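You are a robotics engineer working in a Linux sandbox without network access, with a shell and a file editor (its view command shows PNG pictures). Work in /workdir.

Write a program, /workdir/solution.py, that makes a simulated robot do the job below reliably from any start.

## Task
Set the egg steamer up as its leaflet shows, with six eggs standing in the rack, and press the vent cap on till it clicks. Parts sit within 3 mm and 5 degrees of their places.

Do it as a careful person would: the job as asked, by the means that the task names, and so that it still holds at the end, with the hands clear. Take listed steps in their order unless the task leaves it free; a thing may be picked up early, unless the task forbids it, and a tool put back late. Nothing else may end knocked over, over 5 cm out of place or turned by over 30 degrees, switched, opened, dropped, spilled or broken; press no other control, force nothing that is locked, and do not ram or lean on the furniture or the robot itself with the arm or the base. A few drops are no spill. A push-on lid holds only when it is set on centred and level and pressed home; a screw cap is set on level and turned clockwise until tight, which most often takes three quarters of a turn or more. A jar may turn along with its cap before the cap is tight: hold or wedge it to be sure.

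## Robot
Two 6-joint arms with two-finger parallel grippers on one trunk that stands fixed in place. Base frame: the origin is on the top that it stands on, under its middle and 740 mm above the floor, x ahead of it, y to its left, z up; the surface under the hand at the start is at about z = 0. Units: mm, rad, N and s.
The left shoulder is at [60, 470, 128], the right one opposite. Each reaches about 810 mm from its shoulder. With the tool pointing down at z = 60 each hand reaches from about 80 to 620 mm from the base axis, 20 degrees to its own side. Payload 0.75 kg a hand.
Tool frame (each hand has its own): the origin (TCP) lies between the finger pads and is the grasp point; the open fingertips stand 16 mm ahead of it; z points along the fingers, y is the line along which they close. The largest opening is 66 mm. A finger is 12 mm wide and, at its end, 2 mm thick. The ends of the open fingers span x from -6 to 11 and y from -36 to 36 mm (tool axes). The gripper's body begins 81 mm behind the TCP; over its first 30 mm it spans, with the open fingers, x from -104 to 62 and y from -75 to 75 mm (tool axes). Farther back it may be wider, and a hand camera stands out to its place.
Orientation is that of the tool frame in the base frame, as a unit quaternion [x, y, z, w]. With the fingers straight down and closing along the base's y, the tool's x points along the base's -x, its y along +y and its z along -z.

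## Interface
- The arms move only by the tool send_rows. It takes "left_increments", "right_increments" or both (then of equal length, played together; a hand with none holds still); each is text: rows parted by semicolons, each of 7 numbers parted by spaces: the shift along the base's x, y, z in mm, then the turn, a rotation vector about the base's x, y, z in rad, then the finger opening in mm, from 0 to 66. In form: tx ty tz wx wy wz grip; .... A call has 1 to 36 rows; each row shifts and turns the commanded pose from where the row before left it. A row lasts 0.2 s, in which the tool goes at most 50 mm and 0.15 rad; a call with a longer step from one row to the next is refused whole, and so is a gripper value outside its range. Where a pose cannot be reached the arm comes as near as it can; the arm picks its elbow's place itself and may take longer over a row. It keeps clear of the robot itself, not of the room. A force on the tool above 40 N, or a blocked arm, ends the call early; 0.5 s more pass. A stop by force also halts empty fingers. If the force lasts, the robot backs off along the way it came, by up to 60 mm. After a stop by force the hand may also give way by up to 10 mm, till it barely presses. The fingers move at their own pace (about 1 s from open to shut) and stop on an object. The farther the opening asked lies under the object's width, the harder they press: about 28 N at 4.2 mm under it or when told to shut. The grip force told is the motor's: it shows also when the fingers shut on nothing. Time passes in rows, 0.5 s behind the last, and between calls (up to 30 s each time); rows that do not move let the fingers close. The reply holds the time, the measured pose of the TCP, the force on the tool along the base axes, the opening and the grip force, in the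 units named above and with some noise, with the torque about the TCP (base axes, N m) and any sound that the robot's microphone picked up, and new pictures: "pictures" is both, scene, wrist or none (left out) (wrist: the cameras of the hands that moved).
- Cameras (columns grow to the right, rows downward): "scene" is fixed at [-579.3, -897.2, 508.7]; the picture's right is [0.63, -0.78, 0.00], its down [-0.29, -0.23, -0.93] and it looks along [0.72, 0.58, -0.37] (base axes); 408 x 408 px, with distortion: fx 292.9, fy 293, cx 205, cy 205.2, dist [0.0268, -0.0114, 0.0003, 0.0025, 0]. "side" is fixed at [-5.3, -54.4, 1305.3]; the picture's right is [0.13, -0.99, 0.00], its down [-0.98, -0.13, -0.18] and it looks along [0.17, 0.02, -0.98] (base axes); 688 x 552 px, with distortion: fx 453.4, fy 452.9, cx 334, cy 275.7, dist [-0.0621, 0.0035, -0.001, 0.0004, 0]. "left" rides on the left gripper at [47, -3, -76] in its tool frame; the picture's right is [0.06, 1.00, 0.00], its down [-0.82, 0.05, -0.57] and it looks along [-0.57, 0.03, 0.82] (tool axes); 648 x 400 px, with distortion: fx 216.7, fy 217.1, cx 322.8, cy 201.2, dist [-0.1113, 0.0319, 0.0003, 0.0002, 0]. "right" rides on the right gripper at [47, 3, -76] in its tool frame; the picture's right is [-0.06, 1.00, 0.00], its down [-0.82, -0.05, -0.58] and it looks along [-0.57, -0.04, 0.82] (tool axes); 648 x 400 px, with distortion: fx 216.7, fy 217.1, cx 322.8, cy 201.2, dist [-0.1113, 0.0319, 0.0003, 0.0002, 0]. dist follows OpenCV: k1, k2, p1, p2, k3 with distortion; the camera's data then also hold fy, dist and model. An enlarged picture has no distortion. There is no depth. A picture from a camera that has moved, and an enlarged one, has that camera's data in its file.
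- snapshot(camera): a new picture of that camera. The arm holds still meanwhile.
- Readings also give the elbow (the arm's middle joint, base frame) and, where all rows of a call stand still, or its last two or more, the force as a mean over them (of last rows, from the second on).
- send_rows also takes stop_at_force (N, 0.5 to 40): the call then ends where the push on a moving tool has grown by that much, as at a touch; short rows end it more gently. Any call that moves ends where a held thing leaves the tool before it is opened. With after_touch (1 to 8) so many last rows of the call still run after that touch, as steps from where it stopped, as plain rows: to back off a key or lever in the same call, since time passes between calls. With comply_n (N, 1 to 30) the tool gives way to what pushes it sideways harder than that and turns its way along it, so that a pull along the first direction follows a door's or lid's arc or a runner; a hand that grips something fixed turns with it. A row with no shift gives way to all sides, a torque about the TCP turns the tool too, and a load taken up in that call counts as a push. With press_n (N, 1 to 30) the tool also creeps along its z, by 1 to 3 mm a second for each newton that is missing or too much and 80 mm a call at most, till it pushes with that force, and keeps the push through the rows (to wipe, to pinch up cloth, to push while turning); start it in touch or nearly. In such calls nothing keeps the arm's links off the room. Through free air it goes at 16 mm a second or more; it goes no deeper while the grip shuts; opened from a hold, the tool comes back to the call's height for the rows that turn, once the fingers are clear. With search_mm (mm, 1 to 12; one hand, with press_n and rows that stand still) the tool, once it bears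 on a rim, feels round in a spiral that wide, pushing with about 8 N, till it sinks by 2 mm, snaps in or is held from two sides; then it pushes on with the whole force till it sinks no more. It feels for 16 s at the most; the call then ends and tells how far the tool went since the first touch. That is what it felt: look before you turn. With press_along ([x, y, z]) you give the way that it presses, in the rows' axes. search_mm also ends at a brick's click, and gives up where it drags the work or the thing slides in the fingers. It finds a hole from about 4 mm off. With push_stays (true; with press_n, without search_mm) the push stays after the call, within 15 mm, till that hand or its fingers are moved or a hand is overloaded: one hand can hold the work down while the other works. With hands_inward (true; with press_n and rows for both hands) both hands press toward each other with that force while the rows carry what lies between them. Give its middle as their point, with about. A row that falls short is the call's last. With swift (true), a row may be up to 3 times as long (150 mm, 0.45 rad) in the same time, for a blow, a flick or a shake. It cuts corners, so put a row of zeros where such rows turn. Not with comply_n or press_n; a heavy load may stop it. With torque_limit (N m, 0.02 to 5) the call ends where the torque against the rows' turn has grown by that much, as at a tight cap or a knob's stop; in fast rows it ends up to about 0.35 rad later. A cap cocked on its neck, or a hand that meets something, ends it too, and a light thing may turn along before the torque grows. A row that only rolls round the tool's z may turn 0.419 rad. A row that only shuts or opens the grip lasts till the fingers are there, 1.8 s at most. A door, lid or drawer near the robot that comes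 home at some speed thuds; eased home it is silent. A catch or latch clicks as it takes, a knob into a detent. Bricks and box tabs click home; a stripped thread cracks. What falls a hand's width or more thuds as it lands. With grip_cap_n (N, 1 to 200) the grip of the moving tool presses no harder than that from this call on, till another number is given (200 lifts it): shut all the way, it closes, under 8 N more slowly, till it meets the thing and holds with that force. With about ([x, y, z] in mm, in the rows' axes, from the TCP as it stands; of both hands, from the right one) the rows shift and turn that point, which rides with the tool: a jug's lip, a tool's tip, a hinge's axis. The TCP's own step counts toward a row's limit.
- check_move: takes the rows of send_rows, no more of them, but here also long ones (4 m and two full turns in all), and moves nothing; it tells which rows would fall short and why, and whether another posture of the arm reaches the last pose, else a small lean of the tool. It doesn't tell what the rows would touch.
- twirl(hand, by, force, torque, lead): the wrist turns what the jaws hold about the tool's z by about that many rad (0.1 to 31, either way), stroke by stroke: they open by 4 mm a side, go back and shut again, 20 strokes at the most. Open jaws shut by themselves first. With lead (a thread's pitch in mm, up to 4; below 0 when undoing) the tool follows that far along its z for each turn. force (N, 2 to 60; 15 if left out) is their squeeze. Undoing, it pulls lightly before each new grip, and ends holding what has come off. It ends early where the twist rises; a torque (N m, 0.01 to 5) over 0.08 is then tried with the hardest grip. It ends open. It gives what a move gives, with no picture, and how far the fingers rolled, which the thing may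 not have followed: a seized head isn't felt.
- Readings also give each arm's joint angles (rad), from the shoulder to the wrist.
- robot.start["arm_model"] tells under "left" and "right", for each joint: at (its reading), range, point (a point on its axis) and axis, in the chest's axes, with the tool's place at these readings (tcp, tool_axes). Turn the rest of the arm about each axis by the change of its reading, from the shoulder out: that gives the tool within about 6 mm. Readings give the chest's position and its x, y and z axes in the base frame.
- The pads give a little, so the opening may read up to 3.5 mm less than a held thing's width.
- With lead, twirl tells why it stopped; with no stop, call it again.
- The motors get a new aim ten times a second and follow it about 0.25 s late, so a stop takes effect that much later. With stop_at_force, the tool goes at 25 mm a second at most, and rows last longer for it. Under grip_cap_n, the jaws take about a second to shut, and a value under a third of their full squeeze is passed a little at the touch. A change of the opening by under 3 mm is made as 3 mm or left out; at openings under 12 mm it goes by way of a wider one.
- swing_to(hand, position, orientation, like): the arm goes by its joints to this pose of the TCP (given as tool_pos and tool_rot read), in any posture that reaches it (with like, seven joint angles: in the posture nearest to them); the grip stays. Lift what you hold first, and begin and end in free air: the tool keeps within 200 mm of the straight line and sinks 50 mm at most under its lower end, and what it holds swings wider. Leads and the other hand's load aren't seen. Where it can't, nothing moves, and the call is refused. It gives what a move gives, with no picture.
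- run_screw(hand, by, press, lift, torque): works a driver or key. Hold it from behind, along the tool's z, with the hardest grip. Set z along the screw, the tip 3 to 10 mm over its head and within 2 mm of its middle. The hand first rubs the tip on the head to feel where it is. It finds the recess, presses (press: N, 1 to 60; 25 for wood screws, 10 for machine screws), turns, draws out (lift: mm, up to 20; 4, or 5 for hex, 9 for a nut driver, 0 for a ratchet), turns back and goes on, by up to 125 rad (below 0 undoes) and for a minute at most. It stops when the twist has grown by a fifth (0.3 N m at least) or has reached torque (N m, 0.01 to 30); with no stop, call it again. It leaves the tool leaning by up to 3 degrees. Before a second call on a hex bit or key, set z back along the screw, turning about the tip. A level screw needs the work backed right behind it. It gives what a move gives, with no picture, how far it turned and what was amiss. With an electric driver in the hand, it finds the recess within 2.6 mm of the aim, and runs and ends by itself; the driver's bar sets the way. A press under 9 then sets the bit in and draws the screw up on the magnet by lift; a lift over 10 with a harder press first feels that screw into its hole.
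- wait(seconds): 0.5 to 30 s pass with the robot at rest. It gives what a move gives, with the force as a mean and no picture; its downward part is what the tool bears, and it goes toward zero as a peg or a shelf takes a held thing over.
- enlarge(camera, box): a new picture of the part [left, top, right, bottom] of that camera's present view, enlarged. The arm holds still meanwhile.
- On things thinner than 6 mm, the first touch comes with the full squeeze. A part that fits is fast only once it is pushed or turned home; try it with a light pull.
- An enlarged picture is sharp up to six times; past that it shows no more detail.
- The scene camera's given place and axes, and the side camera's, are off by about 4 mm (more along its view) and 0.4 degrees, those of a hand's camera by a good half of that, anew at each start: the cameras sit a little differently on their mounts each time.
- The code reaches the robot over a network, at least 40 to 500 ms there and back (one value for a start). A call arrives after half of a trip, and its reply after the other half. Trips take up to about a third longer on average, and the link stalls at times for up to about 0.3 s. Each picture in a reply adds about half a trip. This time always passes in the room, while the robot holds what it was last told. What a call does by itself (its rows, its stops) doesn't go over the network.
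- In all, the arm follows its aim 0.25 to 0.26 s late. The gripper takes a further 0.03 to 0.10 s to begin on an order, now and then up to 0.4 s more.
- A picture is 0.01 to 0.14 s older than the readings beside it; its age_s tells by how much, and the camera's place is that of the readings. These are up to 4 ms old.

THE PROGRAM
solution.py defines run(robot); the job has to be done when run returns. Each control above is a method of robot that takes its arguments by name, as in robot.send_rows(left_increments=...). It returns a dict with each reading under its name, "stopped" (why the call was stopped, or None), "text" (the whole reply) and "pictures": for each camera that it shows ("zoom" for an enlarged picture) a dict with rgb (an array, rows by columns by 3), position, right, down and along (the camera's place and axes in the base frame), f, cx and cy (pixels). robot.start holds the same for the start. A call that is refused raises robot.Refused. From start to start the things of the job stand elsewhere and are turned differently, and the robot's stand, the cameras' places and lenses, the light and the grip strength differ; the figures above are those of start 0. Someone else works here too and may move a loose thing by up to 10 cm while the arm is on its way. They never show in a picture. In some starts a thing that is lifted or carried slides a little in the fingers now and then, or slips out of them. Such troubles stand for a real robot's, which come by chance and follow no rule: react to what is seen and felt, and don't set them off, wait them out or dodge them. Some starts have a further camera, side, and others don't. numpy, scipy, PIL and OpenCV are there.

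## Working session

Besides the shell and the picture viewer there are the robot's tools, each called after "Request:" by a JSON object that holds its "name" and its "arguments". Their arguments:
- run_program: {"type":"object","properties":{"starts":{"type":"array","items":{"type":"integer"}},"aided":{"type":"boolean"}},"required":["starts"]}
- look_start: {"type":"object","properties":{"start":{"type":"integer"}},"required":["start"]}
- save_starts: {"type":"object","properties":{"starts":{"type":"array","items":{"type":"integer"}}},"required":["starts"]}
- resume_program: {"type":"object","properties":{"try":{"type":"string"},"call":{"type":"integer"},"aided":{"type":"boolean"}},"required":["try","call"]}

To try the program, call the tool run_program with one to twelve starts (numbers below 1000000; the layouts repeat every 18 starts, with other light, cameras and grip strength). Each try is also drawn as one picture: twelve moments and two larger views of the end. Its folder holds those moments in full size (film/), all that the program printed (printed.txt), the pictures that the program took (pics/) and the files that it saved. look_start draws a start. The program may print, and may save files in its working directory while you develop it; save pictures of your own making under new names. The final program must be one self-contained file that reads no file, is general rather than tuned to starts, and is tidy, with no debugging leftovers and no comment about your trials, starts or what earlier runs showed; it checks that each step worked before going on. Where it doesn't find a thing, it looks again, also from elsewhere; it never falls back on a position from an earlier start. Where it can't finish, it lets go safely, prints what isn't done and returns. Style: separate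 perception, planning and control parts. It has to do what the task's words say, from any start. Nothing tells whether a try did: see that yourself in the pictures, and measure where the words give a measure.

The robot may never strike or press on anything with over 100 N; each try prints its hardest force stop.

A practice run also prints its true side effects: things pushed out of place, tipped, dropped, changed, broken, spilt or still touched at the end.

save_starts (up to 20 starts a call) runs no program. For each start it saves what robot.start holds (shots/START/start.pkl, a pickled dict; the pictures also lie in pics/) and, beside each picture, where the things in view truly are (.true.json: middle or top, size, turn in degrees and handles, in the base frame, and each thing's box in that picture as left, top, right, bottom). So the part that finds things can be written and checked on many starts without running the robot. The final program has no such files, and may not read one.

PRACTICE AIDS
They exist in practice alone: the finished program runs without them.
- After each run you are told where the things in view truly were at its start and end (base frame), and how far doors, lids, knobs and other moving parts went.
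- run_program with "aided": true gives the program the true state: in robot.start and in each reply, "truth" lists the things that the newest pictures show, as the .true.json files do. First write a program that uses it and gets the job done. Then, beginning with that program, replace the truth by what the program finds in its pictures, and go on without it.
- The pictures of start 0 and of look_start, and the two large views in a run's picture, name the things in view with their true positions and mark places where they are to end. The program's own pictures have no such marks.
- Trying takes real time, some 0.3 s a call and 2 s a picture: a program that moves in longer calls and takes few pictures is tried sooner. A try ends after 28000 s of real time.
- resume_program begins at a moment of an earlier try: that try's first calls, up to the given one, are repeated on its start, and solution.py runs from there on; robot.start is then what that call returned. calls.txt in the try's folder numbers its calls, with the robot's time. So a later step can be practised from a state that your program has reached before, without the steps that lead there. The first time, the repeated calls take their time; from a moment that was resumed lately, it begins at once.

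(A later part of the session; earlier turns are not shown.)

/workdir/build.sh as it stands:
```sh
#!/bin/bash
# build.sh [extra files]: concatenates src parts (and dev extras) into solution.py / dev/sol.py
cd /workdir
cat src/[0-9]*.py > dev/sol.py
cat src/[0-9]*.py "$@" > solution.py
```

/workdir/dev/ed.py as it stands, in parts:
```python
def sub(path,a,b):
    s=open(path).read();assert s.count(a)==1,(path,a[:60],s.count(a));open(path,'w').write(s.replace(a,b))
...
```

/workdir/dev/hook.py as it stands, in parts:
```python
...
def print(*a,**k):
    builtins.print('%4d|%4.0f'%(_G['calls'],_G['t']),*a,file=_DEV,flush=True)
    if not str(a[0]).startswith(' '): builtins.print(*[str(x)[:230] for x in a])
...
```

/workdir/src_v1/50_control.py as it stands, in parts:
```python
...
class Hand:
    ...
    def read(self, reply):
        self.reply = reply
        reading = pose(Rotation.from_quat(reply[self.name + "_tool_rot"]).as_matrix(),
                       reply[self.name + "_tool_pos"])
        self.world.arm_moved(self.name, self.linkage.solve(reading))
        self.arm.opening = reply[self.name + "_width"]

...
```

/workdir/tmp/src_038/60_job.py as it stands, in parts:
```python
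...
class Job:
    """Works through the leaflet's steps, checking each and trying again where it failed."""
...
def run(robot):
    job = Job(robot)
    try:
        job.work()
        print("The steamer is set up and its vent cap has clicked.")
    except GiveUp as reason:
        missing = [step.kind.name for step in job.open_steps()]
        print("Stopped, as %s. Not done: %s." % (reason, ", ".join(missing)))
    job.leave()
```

```bash
cd /workdir/dev; PYTHONPATH=. python /tmp/e1.py; grep -n "clicked" hook.py; cd ..; cat src/20_fitting.py src/22_finding.py
```

```text
# =============================================================================
# Perception: pictures and edge fitting
# =============================================================================

def edge_field(rgb, blur=1.0):
    """Colour gradients of a picture (6 channels) and the level of their noise."""
    tones = cv2.GaussianBlur(16 * np.sqrt(rgb.astype(np.float32) + 8), (0, 0), blur)
    gradients = np.dstack([cv2.Sobel(tones, -1, 1, 0), cv2.Sobel(tones, -1, 0, 1)]) / 8
    strength = np.linalg.norm(gradients[::3, ::3], axis=2)
    return gradients, max(1.5, 2.0 * np.median(strength[strength > 0]))


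def direction_field(gradients, noise):
    """Edge direction at each pixel as (cos, sin) of twice its angle, faded where weak."""
    gx, gy = gradients[..., :3], gradients[..., 3:]
    field = np.dstack([(gx * gx - gy * gy).sum(2), 2 * (gx * gy).sum(2)])
    return field / (np.linalg.norm(field, axis=2, keepdims=True) + np.float32(2 * noise ** 2))


def doubled(normals):
    """Directions as (cos, sin) of twice their angle, which makes their sign immaterial."""
    return np.c_[normals[:, 0] ** 2 - normals[:, 1] ** 2, 2 * normals.prod(1)]


def sample(image, pixels):
    """Values of an image of any number of channels at a 2-D grid of pixel positions."""
    grid = pixels.astype(np.float32)
    return np.dstack([cv2.remap(image[..., i:i + 3], grid, None, cv2.INTER_LINEAR)
                      for i in range(0, image.shape[2], 3)])


class Picture:
    """One picture with its lens. `given` is the camera's pose as the robot reads it."""

    def __init__(self, camera, data):
        self.camera, self.rgb = camera, data["rgb"]
        self.size = np.array(self.rgb.shape[1::-1])
        self.focal = np.array([data["f"], data.get("fy", data["f"])])
        self.centre = np.array([data["cx"], data["cy"]])
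        self.lens = np.array(data.get("dist", np.zeros(5)), float)
        axes = np.transpose([data["right"], data["down"], data["along"]])
        self.given = pose(Rotation.from_matrix(axes).as_matrix(), data["position"])
        self._edges, self._directions = None, {}

    def project(self, points):
        """Pixels of points given in the camera's frame."""
        flat = np.clip(points[..., :2] / np.maximum(points[..., 2:], 1e-3), -3, 3)
        x, y = flat[..., 0], flat[..., 1]
        k1, k2, p1, p2, k3 = self.lens
        r2 = x * x + y * y
        gain = 1 + r2 * (k1 + r2 * (k2 + r2 * k3))
        bent = np.stack([x * gain + 2 * p1 * x * y + p2 * (r2 + 2 * x * x),
                         y * gain + p1 * (r2 + 2 * y * y) + 2 * p2 * x * y], -1)
        return bent * self.focal + self.centre

    def shows(self, points, border=3):
        pixels = self.project(points)
        inside = ((pixels > border) & (pixels < self.size - 1 - border)).all(-1)
        return inside & (points[..., 2] > 10)

    @property
    def edges(self):
        if self._edges is None:
            self._edges = edge_field(self.rgb)
        return self._edges

    def directions(self, blur):
        if blur not in self._directions:
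            self._directions[blur] = cv2.GaussianBlur(direction_field(*self.edges), (0, 0), blur)
        return self._directions[blur]


@dataclass
class Fit:
    """Result of an edge fit, as a twist of the thing about its origin."""
    twist: np.ndarray       # best guess, prior included
    weight: np.ndarray      # information matrix of the picture alone
    pull: np.ndarray        # information vector of the picture alone
    score: float            # how much of the visible outline lies on edges, 0 to 1
    weakest: float          # the same for those edges whose direction fares worst
    seen: float             # how much of the outline was in view, 0 to 1

    def blunted(self, doubt):
        """The same fit, trusted no further than a covariance."""
        damping = np.linalg.inv(np.eye(6) + self.weight @ doubt)
        return replace(self, weight=damping @ self.weight, pull=damping @ self.pull)


class EdgeFitter:
    """Fits the pose of an outline to the edges of one picture."""

    HYPOTHESES = 6000
    FLOOR = spread(0.12, 0.2, 0.002, 0.001)     # no fit is trusted further than this

    def __init__(self, picture, camera_pose):
        self.picture = picture
        self.to_camera = inverse(camera_pose)

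    def fit(self, outline_at, start, prior):
        """`outline_at(pose)` gives the visible edges (n x 6, own frame) and their share."""
        edges, _ = outline_at(start)
        if len(edges) < 12:
            return None
        firmness = np.linalg.inv(prior)
        fits = [self._refine(outline_at, start, firmness, guess)
                for guess in self._search(edges[::len(edges) // 160 + 1], start, prior)]
        return max(filter(None, fits), default=None,
                   key=lambda fit: fit.score - 0.002 * fit.twist @ firmness @ fit.twist)

    def _refine(self, outline_at, start, firmness, twist):
        """Robust least squares on the distances to the nearest edges."""
        for number, window in enumerate((6, 4, 3, 3, 2.5, 2.5)):
            if number in (0, 3):
                edges, seen = outline_at(nudged(start, twist))
                if len(edges) < 12:
                    return None
            pixels, normals, motion, scale = self._image(edges, nudged(start, twist))
            slopes = np.einsum("ni,nij->nj", normals, motion)
            window = window * np.maximum(1, 0.4 * scale)
            offsets, strength = self._nearest_edges(pixels, normals, window)
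            wanted = offsets + slopes @ twist
            variance = (0.3 ** 2 + (0.25 * scale) ** 2) * max(1, len(edges) / 20)
            for _ in range(4):
                misfit = wanted - slopes @ twist
                trust = strength / (1 + (misfit / (0.3 * window)) ** 2) / variance
                weight, pull = (slopes.T * trust) @ slopes, (slopes.T * trust) @ wanted
                twist = np.linalg.solve(weight + firmness, pull)
        matched = strength * np.exp(-(misfit / (0.55 * window)) ** 2)
        by_direction = np.linalg.solve(normals.T @ normals + 0.02 * len(edges) * np.eye(2),
                                       (normals.T * matched) @ normals)
        weakest = np.linalg.eigvals(by_direction).real.min()
        return Fit(twist, weight, pull, matched.mean(), weakest, seen).blunted(self.FLOOR)

    def _image(self, edges, frame):
        """Pixels, normals, pixel motion for a twist, and pixels per mm of edge points."""
        def pixels_of(points):
            return self.picture.project(apply(self.to_camera, points))

        points = apply(frame, edges[:, :3])
        pixels = pixels_of(points)
        shift = np.stack([pixels_of(points + 0.01 * axis) - pixels for axis in np.eye(3)], -1) * 100
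        along = unit(np.einsum("nij,nj->ni", shift, edges[:, 3:] @ frame[:3, :3].T))
        spin = np.cross((points - frame[:3, 3])[:, None], shift)
        scale = self.picture.focal[0] / np.maximum(apply(self.to_camera, points)[:, 2], 10)
        return pixels, np.c_[-along[:, 1], along[:, 0]], np.concatenate([shift, spin], -1), scale

    def _search(self, edges, start, prior):
        """A few promising twists from grids over the prior, from coarse to fine."""
        _, normals, motion, _ = self._image(edges, start)
        root = np.linalg.cholesky(prior)
        effect = np.einsum("ni,nij->nj", normals, motion) @ root / np.sqrt(len(edges))
        _, pixels_per_sigma, modes = np.linalg.svd(effect, full_matrices=False)
        pixels_per_sigma = np.maximum(pixels_per_sigma, 1e-6)
        to_twist = root @ modes.T / pixels_per_sigma     # from a shift of the outline in pixels

        def ranked(middle, reach, blur):
            steps = np.floor(reach / (1.6 * blur))
            grid = 1.6 * blur * np.array(
                list(itertools.product(*(np.arange(-n, n + 1) for n in steps))))
            pixels, normals, motion, _ = self._image(edges, nudged(start, to_twist @ middle))
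            moved = (grid @ (motion @ to_twist).reshape(-1, 6).T).reshape(len(grid), -1, 2)
            field = sample(self.picture.directions(blur), pixels + moved)
            match = field.reshape(len(grid), -1) @ doubled(normals).ravel() / len(edges)
            unlikely = np.square((middle + grid) / pixels_per_sigma).sum(1)
            return middle + grid[np.argsort(0.004 / blur * unlikely - match)]

        reach, coarsest = 3 * pixels_per_sigma, 1.0
        while np.prod(2 * np.floor(reach / (1.6 * coarsest)) + 1) > self.HYPOTHESES:
            coarsest *= 1.5
        guesses, rest = [], ranked(np.zeros(6), reach, coarsest)
        while len(rest) and len(guesses) < (5 if coarsest > 2 else 2):
            best, blur = rest[0], coarsest
            rest = rest[np.abs(rest - best).max(1) > 3.3 * coarsest]
            while blur > 1.0:
                blur = max(1.0, blur / 1.5 ** 2)
                near = np.where(np.arange(6) < 3, 4.9, 1.7) * blur
                best = ranked(best, np.minimum(reach, near), blur)[0]
            guesses.append(to_twist @ best)
        return guesses

    def _nearest_edges(self, pixels, normals, window):
        """Offset along each normal to the most plausible edge, and that edge's strength."""
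        gradients, noise = self.picture.edges
        steps = np.linspace(-1, 1, 21)
        found = sample(gradients, pixels[:, None] + (window[:, None] * steps)[..., None]
                       * normals[:, None])
        nx, ny = normals[:, None, :1], normals[:, None, 1:]
        across = np.linalg.norm(found[..., :3] * nx + found[..., 3:] * ny, axis=2)
        along = np.linalg.norm(found[..., :3] * ny - found[..., 3:] * nx, axis=2)
        before, here, after = across[:, :-2], across[:, 1:-1], across[:, 2:]
        crisp = np.maximum(here - along[:, 1:-1], 0) * ((here >= before) & (here > after))
        strength = crisp ** 2 / (crisp ** 2 + noise ** 2)
        appeal = crisp / (crisp + noise) * np.exp(-1.5 * steps[1:-1] ** 2)
        pick = np.arange(len(pixels)), np.argmax(appeal, 1)
        curve = np.minimum(before[pick] - 2 * here[pick] + after[pick], -1e-6)
        fine = np.clip(0.5 * (before[pick] - after[pick]) / curve, -1, 1)
        return (steps[1:-1][pick[1]] + 0.1 * fine) * window, strength[pick]


# =============================================================================
# Perception: searching a picture
# =============================================================================

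TABLE = np.array([(-90.0, -840.0), (720.0, 840.0)])     # corners of the area that is searched

# Bounds on log(red / green) and log(blue / green) for the small parts.
COLOURS = {EGG: ((-0.15, 0.2), (-0.3, 0.15)), CUP: ((0.5, 4), (0.1, 3)),
           CAP: ((-0.1, 0.55), (-4, -0.6))}


def level_grid(low, high, step, z):
    """Points (rows by columns by 3) that cover a level rectangle."""
    x, y = np.meshgrid(*(np.arange(a, b, step) for a, b in zip(low, high)))
    return np.dstack([x, y, np.full(x.shape, z)])


class Finder:
    """Finds likely places of level parts in a picture, redrawn as seen from above."""

    CELL, BORDER = 3.0, 50      # size of a cell of the map; blank cells round it

    def __init__(self, picture, camera_pose):
        self.picture, self.to_camera = picture, inverse(camera_pose)
        self.eye = camera_pose[:3, 3]
        grid = level_grid(*TABLE, 20, 0)
        steep = np.linalg.norm(grid - self.eye, axis=2) < 1.7 * self.eye[2]
        shown = grid[picture.shows(apply(self.to_camera, grid)) & steep][:, :2]
        self.low, self.high = ((shown.min(0), shown.max(0) + 20) if len(shown)
                               else (TABLE[0], TABLE[0] + 20))

    def cast(self, points, z):
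        """Where the lines of sight through points meet a level plane."""
        rays = points - self.eye
        return self.eye[:2] + rays[..., :2] * (z - self.eye[2]) / np.minimum(rays[..., 2:], -1)

    def from_above(self, z):
        """The picture's colours on a level plane in half cells, and where they are known."""
        points = apply(self.to_camera, level_grid(self.low, self.high, self.CELL / 2, z))
        known = cv2.erode(np.uint8(self.picture.shows(points)), np.ones((7, 7)))
        return sample(self.picture.rgb, self.picture.project(points)) * known[..., None], known

    def _directions(self, z):
        colours, known = self.from_above(z)
        field = direction_field(*edge_field(colours)) * cv2.erode(known, np.ones((9, 9)))[..., None]
        field = cv2.GaussianBlur(field, (0, 0), 1.7)[::2, ::2]
        return np.pad(field, ((self.BORDER,) * 2, (self.BORDER,) * 2, (0, 0)))

    def _template(self, kind, frame, z):
        """Cell offsets and directions of a part's outline, cast onto a level plane."""
        edges = kind.outline(apply(inverse(frame), self.eye))
        edges = edges[::len(edges) // 70 + 1]
        flat = self.cast(apply(frame, [edges[:, :3], edges[:, :3] + 0.1 * edges[:, 3:]]), z)
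        offsets = np.round((flat[0] - frame[:2, 3]) / self.CELL).astype(int)
        return (np.clip(offsets, -self.BORDER, self.BORDER),
                -doubled(unit(flat[1] - flat[0])).astype(np.float32) / len(edges))

    def places(self, kind, height, most):
        """The best (match, pose) pairs for a part whose origin is at `height`."""
        z = height + (np.median(kind.edges[:, 2]) if len(kind.edges) else 0)
        field = self._directions(z)
        shape = np.array(field.shape[:2]) - 2 * self.BORDER
        yaws = [0.0] if kind.round else np.arange(30) * np.pi / 30
        match = np.zeros((len(yaws), *shape), np.float32)
        patch = int((0.2 if kind.round else 0.45) * (self.eye[2] - z) / self.CELL)
        for row, column in itertools.product(*(range(0, n, patch) for n in shape)):
            size = np.minimum(patch, shape - (row, column))
            middle = self.low + self.CELL * (np.array([column, row]) + size[::-1] / 2)
            windows = np.lib.stride_tricks.sliding_window_view(field, size, (0, 1))
            for layer, yaw in zip(match, yaws):
                offsets, directions = self._template(kind, pose(turn_z(yaw), (*middle, height)), z)
                columns, rows = (offsets + (column, row) + self.BORDER).T
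                layer[row:row + size[0], column:column + size[1]] = np.tensordot(
                    directions, windows[rows, columns], 2)
        best = match.max(0)
        peaks = np.argwhere((best == cv2.dilate(best, np.ones((11, 11)))) & (best > 0.06))
        found = []
        for row, column in peaks[np.argsort(-best[tuple(peaks.T)])][:40 * most]:
            frame = pose(turn_z(yaws[match[:, row, column].argmax()]),
                         (*(self.low + self.CELL * np.array([column, row])), height))
            if len(found) < most and self.has_colour(kind, frame):
                found.append((best[row, column], frame))
        return found

    def has_colour(self, kind, frame):
        """Whether the middle of a small part, were it at this pose, has the part's colour."""
        if kind not in COLOURS:
            return True
        points = frame[:3, 3] + ring(0.55 * kind.radius, max(0, kind.top + kind.bottom - 6))[:, :3]
        points = apply(self.to_camera, points)
        tones = np.log(sample(self.picture.rgb, self.picture.project(points)[None])[0] + 4.0)
        ratios = tones[:, ::2] - tones[:, 1:2]
        low, high = np.transpose(COLOURS[kind])
        fitting = ((ratios > low) & (ratios < high)).all(1) & self.picture.shows(points)
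        if kind is EGG:
            fitting &= tones[:, 1] > np.log(0.8 * np.median(self.picture.rgb[::9, ::9, 1]) + 4)
        return fitting.mean() > 0.7


class Clutter:
    """A map of how much the table shows beside the known parts: 0 is bare, 1 crowded."""

    CELL = Finder.CELL / 2

    def __init__(self):
        shape = np.ceil((TABLE[1] - TABLE[0]) / self.CELL).astype(int)[::-1] + 20
        self.total, self.views = np.zeros(shape), np.zeros(shape)
        self.stand = None       # pose of the wooden egg stand, which hardly shows on wood

    def add(self, picture, world):
        """Take a picture in; what it shows counts for more than what earlier ones did."""
        finder, z = Finder(picture, world.camera_pose(picture)), 15.0
        colours, known = finder.from_above(z)
        if picture.camera in world.arms:
            points = level_grid(finder.low, finder.high, self.CELL, z)[known > 0]
            known[known > 0] = ~world.behind_fingers(picture.camera, points)
        gradients, noise = edge_field(colours)
        busy = np.float32(np.linalg.norm(gradients, axis=2) > 2.5 * noise)
        busy *= cv2.erode(known, np.ones((9, 9)))
        for thing in world.things:
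            cells = (finder.cast(thing.points(), z) - finder.low) / self.CELL
            hull = cv2.convexHull(np.int32(cells))
            cv2.fillPoly(busy, [hull], 0)
            cv2.polylines(busy, [hull], True, 0, 10)
        column, row = np.round((finder.low - TABLE[0]) / self.CELL).astype(int)
        part = np.s_[row:row + len(busy), column:column + busy.shape[1]]
        self.total[part] *= 1 - 0.3 * known
        self.views[part] *= 1 - 0.3 * known
        self.total[part] += np.minimum(3 * cv2.GaussianBlur(busy, (0, 0), 5), 1) * known
        self.views[part] += known

    def around(self, points):
        """Clutter under each point; what has never been seen counts as half crowded."""
        cells = ((np.clip(points[..., :2], *TABLE) - TABLE[0]) / self.CELL).astype(int)
        columns, rows = cells[..., 0], cells[..., 1]
        return (self.total[rows, columns] + 0.005) / (self.views[rows, columns] + 0.01)
```

```bash
cd /workdir; cat src/25_world.py
```

```text
# =============================================================================
# Perception: the estimate of the world
# =============================================================================

class Thing:
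    """One part. `local` is its pose in the tool frame of its `holder` (an arm), in the
    frame of the `support` (a thing) on which it is seated, or else in the base frame."""

    def __init__(self, kind, slot):
        self.kind, self.slot = kind, slot
        self.local = self.holder = self.support = None

    def parent_pose(self):
        if self.holder:
            return self.holder.tool()
        return self.support.pose() if self.support else pose()

    def pose(self):
        return self.parent_pose() @ self.local

    def points(self):
        return apply(self.pose(), self.kind.skin)

    def as_gripped(self, edges):
        """An outline (n x 6) as it looks now: a soft part is flattened between the fingers."""
        if not (self.holder and self.kind.soft):
            return edges
        across = self.local[1, :3]
        squeeze = 1 - (self.holder.opening + 0.7) / (2 * self.kind.radius)
        flatten = np.eye(3) - squeeze * np.outer(across, across)
        return np.c_[edges[:, :3] @ flatten, unit(edges[:, 3:] @ flatten)]


class ArmEstimate:
    """Where one arm's tool and camera truly are, given its joint readings.

    The errors are slices of the filter's state: offsets of the joints, their sag
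    under gravity, the seat of the arm and of its camera, and a residue that is
    forgotten as the arm travels.
    """

    JOINTS, SAG, MOUNT, CAMERA, RESIDUE = (slice(0, 6), slice(6, 9), slice(9, 15),
                                           slice(15, 21), slice(21, 27))
    RESIDUE_SIGMA = np.array([0.5, 0.5, 0.5, 0.003, 0.003, 0.002])
    SIGMA = np.r_[[0.025] * 6, [0.012] * 3, [1.5] * 3, [0.004] * 3, [2.5] * 3, [0.004] * 3,
                  RESIDUE_SIGMA]

    def __init__(self, start, hand, errors, slot):
        self.linkage = Linkage(start, hand)
        self.errors, self.slot = errors, slot
        self.residue_slot = slice(slot.start + self.RESIDUE.start, slot.stop)
        given = Picture(hand, start["pictures"][hand]).given
        self.camera_seat = inverse(self.linkage.start_tool) @ given
        self.q = self.linkage.solve(self.linkage.start_tool)
        self.opening = start[hand + "_width"]

    @staticmethod
    def loads(q):
        """Rough gravity torque on the three pitch joints, as a 6 x 3 matrix."""
        upper, fore = np.sin(q[1]), np.sin(q[1] + q[2])
        hand = fore * np.cos(q[4]) + np.cos(q[1] + q[2]) * np.sin(q[4]) * np.cos(q[3])
        loads = np.zeros((6, 3))
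        loads[1, 0], loads[2, 1], loads[4, 2] = upper + 0.7 * fore, fore + 0.3 * hand, hand
        return loads

    def _true_joints(self, q):
        return q + self.errors[self.JOINTS] + self.loads(q) @ self.errors[self.SAG]

    def _mount(self):
        shoulder = pose(origin=self.linkage.shoulder)
        return nudged(shoulder, self.errors[self.MOUNT]) @ inverse(shoulder)

    def tool(self, q=None):
        joints = self._true_joints(self.q if q is None else q)
        return nudged(self._mount() @ self.linkage.tool(joints), self.errors[self.RESIDUE])

    def camera(self, q=None):
        return self.tool(q) @ nudged(self.camera_seat, self.errors[self.CAMERA])

    def solve(self, tool):
        """The joint readings at which the tool truly has this pose, as far as the joints go."""
        joints = self.linkage.solve(inverse(self._mount()) @ nudged(tool, -self.errors[self.RESIDUE]))
        q = joints
        for _ in range(2):
            q = q + joints - self._true_joints(q)
        return np.clip(q, *(self.linkage.limits + (0.04, -0.04)).T)

    def tool_slopes(self, point):
        """Twist of the tool, about a point, for a unit change of each error."""
        origin = self.tool()[:3, 3]
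        joints = lever(origin, point) @ self.linkage.jacobian(self._true_joints(self.q))
        return np.c_[joints, joints @ self.loads(self.q), lever(self.linkage.shoulder, point),
                     np.zeros((6, 6)), lever(origin, point)]

    def camera_slopes(self, point):
        slopes = self.tool_slopes(point)
        slopes[:, self.CAMERA] = lever(self.camera()[:3, 3], point) @ in_parent_axes(self.tool())
        return slopes


class World:
    """Kalman filter over the errors of arms and fixed cameras and the poses of things."""

    MOST_THINGS = 24
    FIXED_CAMERA_SIGMA = np.array([5, 5, 8, 0.007, 0.007, 0.007])

    def __init__(self, start):
        arm_size = len(ArmEstimate.SIGMA)
        sigmas = np.r_[ArmEstimate.SIGMA, ArmEstimate.SIGMA, self.FIXED_CAMERA_SIGMA,
                       self.FIXED_CAMERA_SIGMA, np.ones(6 * self.MOST_THINGS)]
        self.errors, self.covariance = np.zeros(len(sigmas)), np.diag(sigmas ** 2)
        self.arms = {}
        for number, hand in enumerate(("left", "right")):
            slot = slice(number * arm_size, (number + 1) * arm_size)
            self.arms[hand] = ArmEstimate(start, hand, self.errors[slot], slot)
        slots = [slice(i, i + 6) for i in range(2 * arm_size, len(sigmas), 6)]
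        self.fixed_cameras = {"side": slots[0], "scene": slots[1]}
        self.free_slots = slots[2:]
        self.things = []

    # ---- bookkeeping

    def add(self, kind, frame, doubt):
        thing = Thing(kind, self.free_slots.pop())
        self.things.append(thing)
        self.restart(thing, frame, doubt)
        return thing

    def forget(self, thing):
        self.things.remove(thing)
        self.free_slots.append(thing.slot)

    def restart(self, thing, local, doubt, holder=None, support=None):
        """Give a thing a new pose that owes nothing to earlier pictures."""
        thing.local, thing.holder, thing.support = local, holder, support
        self.covariance[thing.slot], self.covariance[:, thing.slot] = 0, 0
        self.covariance[thing.slot, thing.slot] = doubt

    def loosen(self, thing, doubt):
        self.covariance[thing.slot, thing.slot] += doubt

    def unsettle(self, hand):
        """Allow for an arm being farther from its estimate than is usual."""
        arm = self.arms[hand]
        self.covariance[arm.residue_slot, arm.residue_slot] += np.diag((3 * arm.RESIDUE_SIGMA) ** 2)

    def jostle(self):
        """Allow for the steamer, and the rack that lies loose in it, having been touched."""
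        for thing in self.steamer():
            if thing.kind in (BASE, RACK):
                self.loosen(thing, spread(0.2, 0, 0, 0.0015))

    def all_of(self, kind):
        return [thing for thing in self.things if thing.kind is kind]

    def loose(self, kind):
        return [thing for thing in self.all_of(kind) if not thing.support]

    def seated(self, kind):
        return [thing for thing in self.all_of(kind) if thing.support]

    def steamer(self):
        """The base and all that is seated on it."""
        return self.all_of(BASE) + [thing for thing in self.things if thing.support]

    def held(self):
        return next((thing for thing in self.things if thing.holder), None)

    def arm_moved(self, hand, q):
        """Take a new joint reading; the arm's residue fades with the way it has gone."""
        arm = self.arms[hand]
        way = twist_between(arm.linkage.tool(arm.q), arm.linkage.tool(q))
        kept = np.exp(-(np.linalg.norm(way[:3]) + 200 * np.linalg.norm(way[3:])) / 200)
        part = arm.residue_slot
        self.errors[part] *= kept
        self.covariance[part] *= kept
        self.covariance[:, part] *= kept
        self.covariance[part, part] += (1 - kept ** 2) * np.diag(arm.RESIDUE_SIGMA ** 2)
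        arm.q = q

    # ---- what a camera sees

    def camera_pose(self, picture):
        if picture.camera in self.arms:
            return self.arms[picture.camera].camera()
        return nudged(picture.given, self.errors[self.fixed_cameras[picture.camera]])

    def behind_fingers(self, hand, points):
        """Which points the fingers hide from the hand's own camera."""
        arm = self.arms[hand]
        to_camera = inverse(arm.camera())
        seen = apply(to_camera, points)
        flat = seen[:, :2] / np.maximum(seen[:, 2:], 1)
        hidden = np.zeros(len(points), bool)
        for corners in finger_hulls(arm.opening):
            corners = apply(to_camera @ arm.tool(), corners)
            hull = cv2.convexHull(np.float32(corners[:, :2] / np.maximum(corners[:, 2:], 3)))[:, 0]
            sides = unit(np.roll(hull, -1, 0) - hull)
            outside = (flat[:, None] - hull) * np.c_[sides[:, 1], -sides[:, 0]]
            hidden |= outside.sum(2).max(1) < 0.025
        return hidden

    def in_view(self, picture, points, bodies):
        """Which points of the first of some (kind, pose) bodies show in a picture."""
        camera = self.camera_pose(picture)
        shown = picture.shows(apply(inverse(camera), points))
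        if picture.camera in self.arms:
            shown &= ~self.behind_fingers(picture.camera, points)
        steps = np.r_[np.arange(1.5, 30, 1.5), np.arange(30, 150, 2.5)]
        for other, (kind, frame) in enumerate(bodies):
            starts = apply(inverse(frame), points[shown])
            toward = apply(inverse(frame), camera[:3, 3]) - starts
            rays = starts[:, None] + steps[:, None] * unit(toward)[:, None]
            near = ((np.hypot(rays[..., 0], rays[..., 1]) < kind.radius)
                    & (rays[..., 2] > kind.bottom) & (rays[..., 2] < kind.top)
                    & (steps < np.linalg.norm(toward, axis=1)[:, None]))
            near[near] = kind.clearance(rays[near], opaque_only=True) < (0.2 if other else -0.6)
            shown[shown] = ~near.any(1)
        return shown

    def bodies_near(self, frame, reach, but=None):
        poses = [(thing.kind, thing.pose()) for thing in self.things if thing is not but]
        return [(kind, other) for kind, other in poses
                if distance(other, frame) < reach + kind.radius]

    def visible_outline(self, picture, kind, frame, bodies):
        """The visible edges of a part, and their share of those that face the camera."""
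        eye = apply(inverse(frame), self.camera_pose(picture)[:3, 3])
        edges = kind.outline(eye)
        shown = self.in_view(picture, apply(frame, edges[:, :3]), [(kind, frame)] + bodies)
        return edges[shown], shown.mean()

    # ---- measuring

    def _slopes(self, picture, point, thing=None):
        """Twist about `point` of a thing against the camera, for each entry of the state."""
        slopes = np.zeros((6, len(self.errors)))
        if picture.camera in self.arms:
            arm = self.arms[picture.camera]
            slopes[:, arm.slot] = -arm.camera_slopes(point)
        else:
            slopes[:, self.fixed_cameras[picture.camera]] = -lever(picture.given[:3, 3], point)
        while thing:
            slopes[:, thing.slot] = (lever(thing.pose()[:3, 3], point)
                                     @ in_parent_axes(thing.parent_pose()))
            if thing.holder:
                slopes[:, thing.holder.slot] += thing.holder.tool_slopes(point)
            thing = thing.support
        return slopes

    def _update(self, slopes, weight, pull):
        cross = self.covariance @ slopes.T
        gain = cross @ np.linalg.inv(np.eye(6) + weight @ slopes @ cross)
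        self.errors += gain @ pull
        self.covariance -= gain @ weight @ cross.T
        self.covariance = (self.covariance + self.covariance.T) / 2
        for thing in self.things:
            thing.local = nudged(thing.local, self.errors[thing.slot])
            self.errors[thing.slot] = 0

    def _fit(self, picture, outline_at, frame, slopes, doubt=0):
        prior = slopes @ self.covariance @ slopes.T + doubt + EdgeFitter.FLOOR
        return EdgeFitter(picture, self.camera_pose(picture)).fit(outline_at, frame, prior)

    def try_out(self, picture, kind, frame, doubt, thing=None):
        """Fit a part that is guessed to be at a pose, without taking the result in."""
        bodies = self.bodies_near(frame, kind.radius + 70, thing)

        def outline_at(at):
            edges, share = self.visible_outline(picture, kind, at, bodies)
            return thing.as_gripped(edges) if thing else edges, share

        return self._fit(picture, outline_at, frame, self._slopes(picture, frame[:3, 3], thing), doubt)

    def measure(self, picture, thing, doubt=np.zeros((6, 6))):
        """Fit a known thing, allowing for a further doubt about its local pose."""
        axes = in_parent_axes(thing.parent_pose())
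        return self.try_out(picture, thing.kind, thing.pose(), axes @ doubt @ axes.T, thing)

    def outline_of(self, picture, thing):
        """The visible edges of a known thing, and their share of those that face the camera."""
        frame = thing.pose()
        bodies = self.bodies_near(frame, thing.kind.radius + 70, thing)
        return self.visible_outline(picture, thing.kind, frame, bodies)

    def measure_together(self, picture, things, doubt=0):
        """Fit things as one rigid outline that moves with the first.

        Such a fit is hard to mislead but not fine. There is none if too little shows.
        """
        frame, edges = things[0].pose(), []
        for thing in things:
            own, relative = self.outline_of(picture, thing)[0], inverse(frame) @ thing.pose()
            edges.append(np.c_[apply(relative, own[:, :3]), own[:, 3:] @ relative[:3, :3].T])
        edges = np.vstack(edges)
        if len(edges) <= 80:
            return None
        slopes = self._slopes(picture, frame[:3, 3], things[0])
        fit = self._fit(picture, lambda at: (edges, 1.0), frame, slopes, doubt)
        return fit.blunted(spread(1.0, 1.0, 0.005, 0.005))

    def accept(self, picture, thing, fit):
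        self._update(self._slopes(picture, thing.pose()[:3, 3], thing), fit.weight, fit.pull)

    def sight_fingers(self, picture):
        """Learn how a hand camera sits from where its own fingertips show."""
        arm = self.arms[picture.camera]
        tool, edges = arm.tool(), finger_edges(arm.opening)
        slopes = self._slopes(picture, tool[:3, 3])
        slopes[:, arm.slot] += arm.tool_slopes(tool[:3, 3])
        fit = self._fit(picture, lambda at: (edges, 1.0), tool, slopes)
        if fit.score > 0.55:
            self._update(slopes, fit.weight, fit.pull)
```

```bash
cd /workdir/dev; cat > /tmp/e2.py <<'EOF'
from ed import *
sub(J, '''    except GiveUp as reason:
        missing''', '''    except Exception as reason:     # whatever ends the job, the hands let go safely
        missing''')
EOF
PYTHONPATH=. python /tmp/e2.py; cd ..; tail -12 src/60_job.py; grep -n "_OPT\b\|_OPTS" dev/hook.py | head; grep -n "def run\|traceback\|except" dev/hook.py; ./build.sh dev/hook.py; python -c "import ast;ast.parse(open('solution.py').read())"; nproc
```

```text
                return


def run(robot):
    job = Job(robot)
    try:
        job.work()
        print("The steamer is set up and its vent cap has clicked.")
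    except Exception as reason:     # whatever ends the job, the hands let go safely
        missing = [step.kind.name for step in job.open_steps()]
        print("Stopped, as %s. Not done: %s." % (reason, ", ".join(missing)))
    job.leave()
9:_OPT=globals().get('_OPT',{})
17:        if _OPT.get('noside'): s.start['pictures']={k:v for k,v in r.start['pictures'].items() if k!='side'}
114:if _OPT.get('push'):
119:            Job.seat_of=lambda J,s:Seat(so(J,s).support,shifted(so(J,s).local,np.array([*_OPT['push'],0])*(s.kind is RACK)))
129:    if '_OPTS' in globals(): _OPT.update(min(_OPTS.items(),key=lambda kv:np.linalg.norm(np.subtract(kv[0],robot.start['pictures']['side']['position'])))[1]);print('OPT',_OPT)
130:    if _OPT.get('skip'): STEPS=tuple(x for x in STEPS if x.kind.name not in _OPT['skip'])
163:        if t and t.kind.name in _OPT.get('drop',()) and len(h.world.steamer())>=_OPT.get('late',0) and len(commands)>22 and _G['drops']<_OPT.get('most',4) and _G.get('dropped')!=len(h.world.steamer()):
164:            _rng.seed(int(1e4*abs(h.arm.q.sum()))+_OPT.get('seed',0))
165:            low=[k for k in range(4,min(len(commands)-5,33)) if (h.arm.tool(h.linkage.solve(commands[k]))@t.local)[2,3]+t.kind.bottom<_OPT.get('below',30) or k>len(commands)-11]
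4:import pickle, time, sys, traceback, builtins
121:            except Mishap: pass
126:def run(robot):
132:    except Exception: builtins.print(traceback.format_exc()[-900:]);print('  '+traceback.format_exc())
2
```

```bash
cd /workdir; cat >> dev/hook.py <<'EOF'
_work0=Job.work
def _work1(J):
    try: _work0(J)
    except GiveUp: raise
    except Exception:
        builtins.print(traceback.format_exc()[-1200:]);raise
Job.work=_work1
EOF
./build.sh dev/hook.py; sed -n 124,136p dev/hook.py | cut -c1-200
```

```text
    Job.attempt=_attempt
_run=run
def run(robot):
    global STEPS
    t0=time.process_time()
    if '_OPTS' in globals(): _OPT.update(min(_OPTS.items(),key=lambda kv:np.linalg.norm(np.subtract(kv[0],robot.start['pictures']['side']['position'])))[1]);print('OPT',_OPT)
    if _OPT.get('skip'): STEPS=tuple(x for x in STEPS if x.kind.name not in _OPT['skip'])
    try: _run(_Robot(robot))
    except Exception: builtins.print(traceback.format_exc()[-900:]);print('  '+traceback.format_exc())
    pickle.dump((_LOG,_PICS,_TRUTH),open('fits.pkl','wb'));pickle.dump(_MOV,open('moves.pkl','wb'));print('cpu %.0f t %.0f calls %d'%(time.process_time()-t0,_G['t'],_G['calls']))
_gc=Planner.guard_cost
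def _guard(P,h,T,o):
    c=_G['calls'];r=_gc(P,h,T,o)
```

Request:
{"name": "run_program", "arguments": {"starts": [505,3600], "aided": true}}

```text
start 505: the program ran to its end; ended at 937 s after 374 calls; force stops 0; side effects: none; picture: runs/039_start505/film.png
truly, at the start (base frame, mm): steamer base middle [237.0, 13.0, 26.0], turned -92.0 degrees; water dish middle [286.0, 246.0, 10.0], turned -92.0 degrees; egg rack middle [425.0, 235.0, 17.0], turned -92.0 degrees; clear collar middle [223.0, -231.0, 30.0], turned -88.0 degrees; upper tier middle [406.0, -229.0, 18.0], turned -78.0 degrees; omelette cup middle [181.0, -396.0, 13.0], turned -82.0 degrees; omelette cup middle [466.0, -451.0, 13.0], turned 142.0 degrees; steamer lid middle [438.0, 12.0, 32.0], turned -78.0 degrees; white egg middle [285.0, 447.0, 36.0], turned 4.0 degrees; white egg middle [38.0, 164.0, 28.0], turned 124.0 degrees; white egg middle [553.0, 410.0, 28.0], turned 1.0 degrees; white egg middle [116.0, 297.0, 28.0], turned -125.0 degrees; white egg middle [348.0, 394.0, 36.0], turned 4.0 degrees; white egg middle [407.0, 399.0, 36.0], turned 4.0 degrees; vent cap middle [359.0, -440.0, 8.0], turned -170.0 degrees; steamer leaflet middle [637.0, 4.0, 133.0], turned -90.0 degrees
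truly, at the end (base frame, mm): steamer base middle [237.0, 13.0, 26.0], turned -92.0 degrees; water dish middle [239.0, 14.0, 31.0], turned -92.0 degrees; egg rack middle [239.0, 13.0, 60.0], turned -92.0 degrees; clear collar middle [239.0, 13.0, 73.0], turned -92.0 degrees; upper tier middle [238.0, 12.0, 114.0], turned -92.0 degrees; omelette cup middle [240.0, 61.0, 113.0], turned 178.0 degrees; omelette cup middle [236.0, -38.0, 113.0], turned 172.0 degrees; steamer lid middle [238.0, 12.0, 139.0], turned -92.0 degrees; white egg middle [212.0, 73.0, 62.0], turned 60.0 degrees; white egg middle [208.0, -45.0, 62.0], turned 121.0 degrees; white egg middle [270.0, 71.0, 63.0], turned 104.0 degrees; white egg middle [266.0, -47.0, 62.0], turned -63.0 degrees; white egg middle [210.0, 14.0, 62.0], turned 151.0 degrees; white egg middle [268.0, 12.0, 62.0], turned 90.0 degrees; vent cap middle [238.0, 12.0, 169.0], turned -7.0 degrees; whipper bowl middle [280.0, 695.0, 38.0], turned -90.0 degrees
The steamer is set up and its vent cap has clicked.
cpu 155 t 936 calls 374

start 3600: the program ran to its end; ended at 1197 s after 455 calls; force stops 0; side effects: none; picture: runs/039_start3600/film.png
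truly, at the start (base frame, mm): steamer base middle [219.0, -226.0, 26.0], turned 75.0 degrees; water dish middle [253.0, -21.0, 10.0], turned -179.0 degrees; egg rack middle [420.0, 24.0, 17.0], turned -89.0 degrees; clear collar middle [270.0, -458.0, 30.0], turned 4.0 degrees; upper tier middle [443.0, -490.0, 18.0], turned -88.0 degrees; omelette cup middle [454.0, -711.0, 13.0], turned -17.0 degrees; omelette cup middle [307.0, -627.0, 13.0], turned -129.0 degrees; steamer lid middle [448.0, -221.0, 32.0], turned -88.0 degrees; white egg middle [281.0, 254.0, 36.0], turned 0.0 degrees; white egg middle [126.0, 192.0, 28.0], turned 103.0 degrees; white egg middle [483.0, 203.0, 28.0], turned -133.0 degrees; white egg middle [200.0, 77.0, 28.0], turned 175.0 degrees; white egg middle [296.0, 124.0, 28.0], turned 8.0 degrees; white egg middle [129.0, 112.0, 28.0], turned -76.0 degrees; vent cap middle [113.0, -638.0, 8.0], turned 142.0 degrees; funnel middle [425.0, 407.0, 61.0], turned -90.0 degrees
truly, at the end (base frame, mm): steamer base middle [219.0, -226.0, 26.0], turned 75.0 degrees; water dish middle [217.0, -226.0, 31.0], turned -105.0 degrees; egg rack middle [217.0, -226.0, 60.0], turned 75.0 degrees; clear collar middle [217.0, -226.0, 73.0], turned 75.0 degrees; upper tier middle [217.0, -227.0, 114.0], turned -106.0 degrees; omelette cup middle [204.0, -275.0, 113.0], turned 102.0 degrees; omelette cup middle [231.0, -178.0, 113.0], turned -27.0 degrees; steamer lid middle [217.0, -227.0, 139.0], turned -106.0 degrees; white egg middle [261.0, -177.0, 63.0], turned 180.0 degrees; white egg middle [245.0, -234.0, 61.0], turned -136.0 degrees; white egg middle [205.0, -162.0, 63.0], turned 61.0 degrees; white egg middle [173.0, -275.0, 61.0],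 turned 105.0 degrees; white egg middle [189.0, -218.0, 62.0], turned -131.0 degrees; white egg middle [229.0, -291.0, 62.0], turned 74.0 degrees; vent cap middle [217.0, -227.0, 169.0], turned -84.0 degrees; whipper base middle [299.0, 700.0, 72.0], turned -90.0 degrees
The steamer is set up and its vent cap has clicked.
cpu 193 t 1196 calls 455
```

Request:
{"name": "run_program", "arguments": {"starts": [1803,1805], "aided": true}}

```text
start 1803: the program ran to its end; ended at 1092 s after 486 calls; force stops 0; side effects: none; picture: runs/040_start1803/film.png
truly, at the start (base frame, mm): steamer base middle [283.0, 0.0, 26.0], turned -90.0 degrees; water dish middle [260.0, 190.0, 10.0], turned 178.0 degrees; egg rack middle [446.0, 257.0, 17.0], turned -91.0 degrees; clear collar middle [248.0, -240.0, 30.0], turned 74.0 degrees; upper tier middle [434.0, -246.0, 18.0], turned -89.0 degrees; omelette cup middle [107.0, -337.0, 13.0], turned 95.0 degrees; omelette cup middle [313.0, -444.0, 13.0], turned 70.0 degrees; steamer lid middle [455.0, 0.0, 32.0], turned -90.0 degrees; white egg middle [295.0, 464.0, 36.0], turned 2.0 degrees; white egg middle [354.0, 466.0, 36.0], turned 2.0 degrees; white egg middle [529.0, 426.0, 28.0], turned -26.0 degrees; white egg middle [279.0, 294.0, 28.0], turned 87.0 degrees; white egg middle [105.0, 274.0, 28.0], turned -37.0 degrees; white egg middle [201.0, 298.0, 28.0], turned -159.0 degrees; vent cap middle [300.0, -523.0, 8.0], turned -33.0 degrees; wooden egg stand middle [355.0, 437.0, 11.0], turned 2.0 degrees
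truly, at the end (base frame, mm): steamer base middle [283.0, 0.0, 26.0], turned -90.0 degrees; water dish middle [286.0, 0.0, 31.0], turned -90.0 degrees; egg rack middle [285.0, 0.0, 60.0], turned -90.0 degrees; clear collar middle [285.0, -1.0, 73.0], turned 90.0 degrees; upper tier middle [284.0, -1.0, 114.0], turned -90.0 degrees; omelette cup middle [284.0, 49.0, 113.0], turned -54.0 degrees; omelette cup middle [284.0, -51.0, 113.0], turned 131.0 degrees; steamer lid middle [285.0, 0.0, 139.0], turned -90.0 degrees; white egg middle [256.0, 0.0, 63.0], turned -44.0 degrees; white egg middle [314.0, 0.0, 63.0], turned -133.0 degrees; white egg middle [256.0, 59.0, 62.0], turned 61.0 degrees; white egg middle [256.0, -59.0, 61.0], turned 30.0 degrees; white egg middle [314.0, 59.0, 63.0], turned -104.0 degrees; white egg middle [314.0, -59.0, 62.0], turned -96.0 degrees; vent cap middle [285.0, 0.0, 169.0], turned 101.0 degrees; whipper bowl middle [280.0, 695.0, 38.0], turned -90.0 degrees
Trying again, as the left hand was stopped in row 9 (left hand): the held thing left the tool; the commanded pose is now the measured one.
Trying again, as the egg was not plainly standing where it was seen.
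Trying again, as the egg is not in its place.
The steamer is set up and its vent cap has clicked.
cpu 219 t 1092 calls 486

start 1805: the program ran to its end; ended at 844 s after 386 calls; force stops 0; side effects: none; picture: runs/040_start1805/film.png
truly, at the start (base frame, mm): steamer base middle [278.0, 2.0, 26.0], turned -87.0 degrees; water dish middle [203.0, 277.0, 10.0], turned -169.0 degrees; egg rack middle [382.0, 247.0, 17.0], turned -93.0 degrees; clear collar middle [242.0, -260.0, 30.0], turned -113.0 degrees; upper tier middle [537.0, -311.0, 18.0], turned 177.0 degrees; omelette cup middle [289.0, -534.0, 13.0], turned -108.0 degrees; omelette cup middle [393.0, -453.0, 13.0], turned 1.0 degrees; steamer lid middle [454.0, 25.0, 32.0], turned -86.0 degrees; white egg middle [281.0, 454.0, 36.0], turned 0.0 degrees; white egg middle [340.0, 454.0, 36.0], turned 0.0 degrees; white egg middle [399.0, 454.0, 36.0], turned 0.0 degrees; white egg middle [205.0, 399.0, 28.0], turned -70.0 degrees; white egg middle [258.0, 161.0, 28.0], turned 165.0 degrees; white egg middle [500.0, 432.0, 28.0], turned 3.0 degrees; vent cap middle [57.0, -341.0, 8.0], turned 84.0 degrees; wooden egg stand middle [340.0, 425.0, 11.0], turned 0.0 degrees
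truly, at the end (base frame, mm): steamer base middle [278.0, 2.0, 26.0], turned -87.0 degrees; water dish middle [281.0, 2.0, 31.0], turned 93.0 degrees; egg rack middle [280.0, 2.0, 60.0], turned -87.0 degrees; clear collar middle [280.0, 2.0, 73.0], turned -87.0 degrees; upper tier middle [279.0, 1.0, 114.0], turned 93.0 degrees; omelette cup middle [281.0, -49.0, 113.0], turned 13.0 degrees; omelette cup middle [277.0, 50.0, 113.0], turned -70.0 degrees; steamer lid middle [279.0, 2.0, 139.0], turned -87.0 degrees; white egg middle [309.0, 4.0, 61.0], turned 123.0 degrees; white egg middle [251.0, 1.0, 63.0], turned 48.0 degrees; white egg middle [248.0, 60.0, 63.0], turned -132.0 degrees; white egg middle [312.0, -55.0, 63.0], turned 83.0 degrees; white egg middle [254.0, -58.0, 63.0], turned 109.0 degrees; white egg middle [306.0, 63.0, 63.0], turned -97.0 degrees; vent cap middle [279.0, 2.0, 169.0], turned 163.0 degrees; whipper bowl middle [280.0, 695.0, 38.0], turned -90.0 degrees
The steamer is set up and its vent cap has clicked.
cpu 158 t 844 calls 386
```

```bash
cd /workdir; for d in runs/03[5-9]_* runs/040_*; do echo -n "$d "; python3 - "$d" <<'EOF'
import sys,os,glob,time
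d=sys.argv[1]
fs=glob.glob(d+'/pics/*.png')+glob.glob(d+'/*.txt')
ts=[os.path.getmtime(f) for f in fs]
n=sum(1 for _ in open(d+'/calls.txt')) if os.path.exists(d+'/calls.txt') else 0
print(time.strftime('%H:%M',time.gmtime(min(ts))),time.strftime('%H:%M',time.gmtime(max(ts))),len(glob.glob(d+'/pics/*.png')),'pics',n,'calls')
EOF
done
```

```text
runs/035_start1 00:00 21:57 225 pics 602 calls
runs/035_start10 00:00 21:47 208 pics 541 calls
runs/035_start11 00:00 21:41 168 pics 413 calls
runs/035_start6 00:00 21:53 213 pics 595 calls
runs/036_start1 00:00 23:12 324 pics 585 calls
runs/036_start11 00:00 00:12 915 pics 1430 calls
runs/036_start3 00:00 22:48 136 pics 352 calls
runs/036_start9 00:00 23:35 389 pics 990 calls
runs/037_start20 00:00 01:02 190 pics 535 calls
runs/037_start29 00:00 00:51 155 pics 420 calls
runs/037_start32 00:00 00:55 149 pics 462 calls
runs/037_start33 00:00 00:56 180 pics 481 calls
runs/037_start34 00:00 00:54 144 pics 411 calls
runs/037_start46 00:00 00:50 141 pics 439 calls
runs/038_start1006 00:00 01:54 314 pics 544 calls
runs/038_start101 00:00 01:45 181 pics 460 calls
runs/038_start2007 00:00 01:34 111 pics 294 calls
runs/038_start202 00:00 01:51 180 pics 476 calls
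runs/038_start30008 00:00 01:29 99 pics 270 calls
runs/038_start303 00:00 01:47 206 pics 521 calls
runs/038_start404 00:00 01:38 136 pics 350 calls
runs/038_start505 00:00 01:22 60 pics 111 calls
runs/039_start3600 00:00 02:39 166 pics 455 calls
runs/039_start505 00:00 02:32 138 pics 374 calls
runs/040_start1803 00:00 03:18 180 pics 486 calls
runs/040_start1805 00:00 03:08 142 pics 386 calls
```

```bash
cd /workdir; grep -E "PLAN|LOW|Trying|OFF|STANCE|DROP|ADJUST|REPLY" runs/040_start1803/dev.txt | cut -c1-170 | head -40; python dev/final.py 039; python dev/final.py 040
```

```text
  17|  12  PLAN water dish [265. 192.   0.] left cost 19.0 tilt 0.28 
  49| 119  PLAN egg rack [447. 258.   0.] left cost 1.9 tilt 0.00 
  69| 156  PLAN egg [280. 293.  27.] left cost 3.7 tilt 0.00 
  78| 172     LOW egg 0.1s len 365 stand 17 17 17 17 17 17 17 25 45 65 65 65 65 65 65 65 65 65 65 60
  93| 213  STANCE seated [257. -58.  59.]  | err [-0.3  0.2  0.2] lean 0 true tilt 0 yawerr 0.0
  95| 218  PLAN egg [202. 298.  26.] left cost 7.7 tilt 0.20 
 104| 233     LOW egg 0.1s len 401 stand 17 17 17 17 17 17 17 17 17 41 57 65 65 65 65 68 65 65 65 68 68
 116| 265  STANCE seated [315. -58.  60.]  | err [0.2 1.3 0.2] lean 1 true tilt 1 yawerr 0.0
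 120| 269  PLAN egg [106. 274.  27.] left cost 3.9 tilt 0.00 
 130| 287     LOW egg 0.1s len 318 stand 17 17 17 17 17 17 17 17 17 36 58 65 65 65 65 65 75 60
 131| 290    REPLY stopped in row 9 (left hand): the held thing left the tool; the commanded pose is now the measured one {'stopped in row 9 (left hand)': 'the held thing
 131| 290 Trying again, as the left hand was stopped in row 9 (left hand): the held thing left the tool; the commanded pose is now the measured one.
 150| 316  PLAN egg [297. 466.  30.] left cost 7.2 tilt 0.00 
 159| 347     LOW egg 0.1s len 477 stand 35 35 35 35 35 35 18 17 17 17 17 17 17 17 17 20 50 65 65 65 65 65 67 80
 180| 400  STANCE seated [257.   4.  60.]  | err [ 0.9  1.4 -0.5] lean 1 true tilt 1 yawerr 0.0
 182| 405  ADJUST egg rack [ 2.8 -0.3 43.3]
 196| 435  PLAN egg [356. 469.  30.] left cost 5.7 tilt 0.00 
 205| 457     LOW egg 0.2s len 478 stand 41 35 35 35 35 35 18 17 17 17 17 17 17 17 17 17 32 57 65 65 65 65 65 74 59
 218| 491  STANCE seated [315.   1.  60.]  | err [ 0.2  1.2 -0.7] lean 3 true tilt 1 yawerr 0.0
 220| 496  PLAN egg [530. 425.  27.] left cost 4.8 tilt 0.00 
 230| 517     LOW egg 0.1s len 470 stand 41 20 17 17 17 17 17 17 17 17 17 17 17 17 17 17 17 17 24 51 65 65 65 65
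 244| 553  STANCE seated [257.  60.  59.]  | err [ 0.7  1.2 -0.2] lean 2 true tilt 1 yawerr 0.0
 246| 558  PLAN egg [141. 197.  24.] left cost 36.4 tilt 0.95 
 252| 585  STANCE loose [141. 199.  23.]  | err [0.9 1.6 0.2] lean 109 true tilt 109 yawerr 0.0
 252| 585 Trying again, as the egg was not plainly standing where it was seen.
 253| 589  PLAN egg [141. 199.  23.] left cost 40.7 tilt 0.31 
 262| 605     LOW egg 0.2s len 284 stand 14 14 14 14 14 14 14 14 15 28 46 57 62 64 67 77
 275| 641  STANCE seated [313.  59.  62.]  | err [-0.   1.4  0.1] lean 60 true tilt 62 yawerr 0.0
 277| 646  OFF egg [-0.8  2.2  3.3] [ 2.4 25.6] lean 59.7 yaw 0.0
 277| 646 Trying again, as the egg is not in its place.
 278| 649  PLAN egg [313.  59.  62.] left cost 28.3 tilt 0.09 
 287| 667     LOW egg 0.1s len 2 stand 107 107 107 107 60
 309| 725  STANCE seated [315.  60.  59.]  | err [ 0.1  1.3 -1.1] lean 4 true tilt 2 yawerr 0.0
 311| 730  PLAN clear collar [ 248. -239.    0.] right cost 5.2 tilt 0.00 
 342| 803  PLAN upper tier [ 435. -245.    0.] right cost 2.0 tilt 0.00 
 385| 881  PLAN omelette cup [ 107. -336.    0.] right cost 7.3 tilt 0.15 
 395| 898     LOW omelette cup 0.2s len 428 stand 19 19 19 19 19 19 25 25 26 47 76 108 129 129 129 129 129 147 147 147 147 137
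 413| 937  PLAN omelette cup [ 314. -443.    0.] right cost 3.0 tilt 0.00 
 422| 953     LOW omelette cup 0.2s len 397 stand 17 17 17 17 17 17 17 17 17 17 17 17 17 44 67 107 127 127 127 127 127
 435| 983  PLAN lid [456.   1.  -0.] right cost 8.5 tilt 0.30 
039_start3600 eggs 63/t1 61/t0 63/t4 61/t0 62/t1 62/t1 | dish -1,0,31 t0 | rack -1,0,60 t0 | collar -1,0,73 t0 | tier -1,0,114 t0 | lid -1,0,139 t0 | cap -1,0,169 t0 | cups 113 t0 113 t0
039_start505 eggs 62/t1 62/t1 63/t0 62/t2 62/t1 62/t1 | dish -1,0,31 t0 | rack 0,0,60 t0 | collar 0,0,73 t0 | tier 1,-1,114 t0 | lid 1,-1,139 t0 | cap 1,-1,169 t0 | cups 113 t0 113 t0
040_start1803 eggs 63/t0 63/t1 62/t1 61/t0 63/t2 62/t1 | dish 0,1,31 t0 | rack 0,0,60 t0 | collar 1,0,73 t0 | tier 1,-1,114 t0 | lid 0,0,139 t0 | cap 0,0,169 t0 | cups 113 t0 113 t0
040_start1805 eggs 61/t0 63/t2 63/t0 63/t1 63/t1 63/t0 | dish 0,1,31 t0 | rack 0,0,60 t0 | collar 0,0,73 t0 | tier 1,-1,114 t0 | lid 0,-1,139 t0 | cap 0,-1,169 t0 | cups 113 t0 113 t0
```

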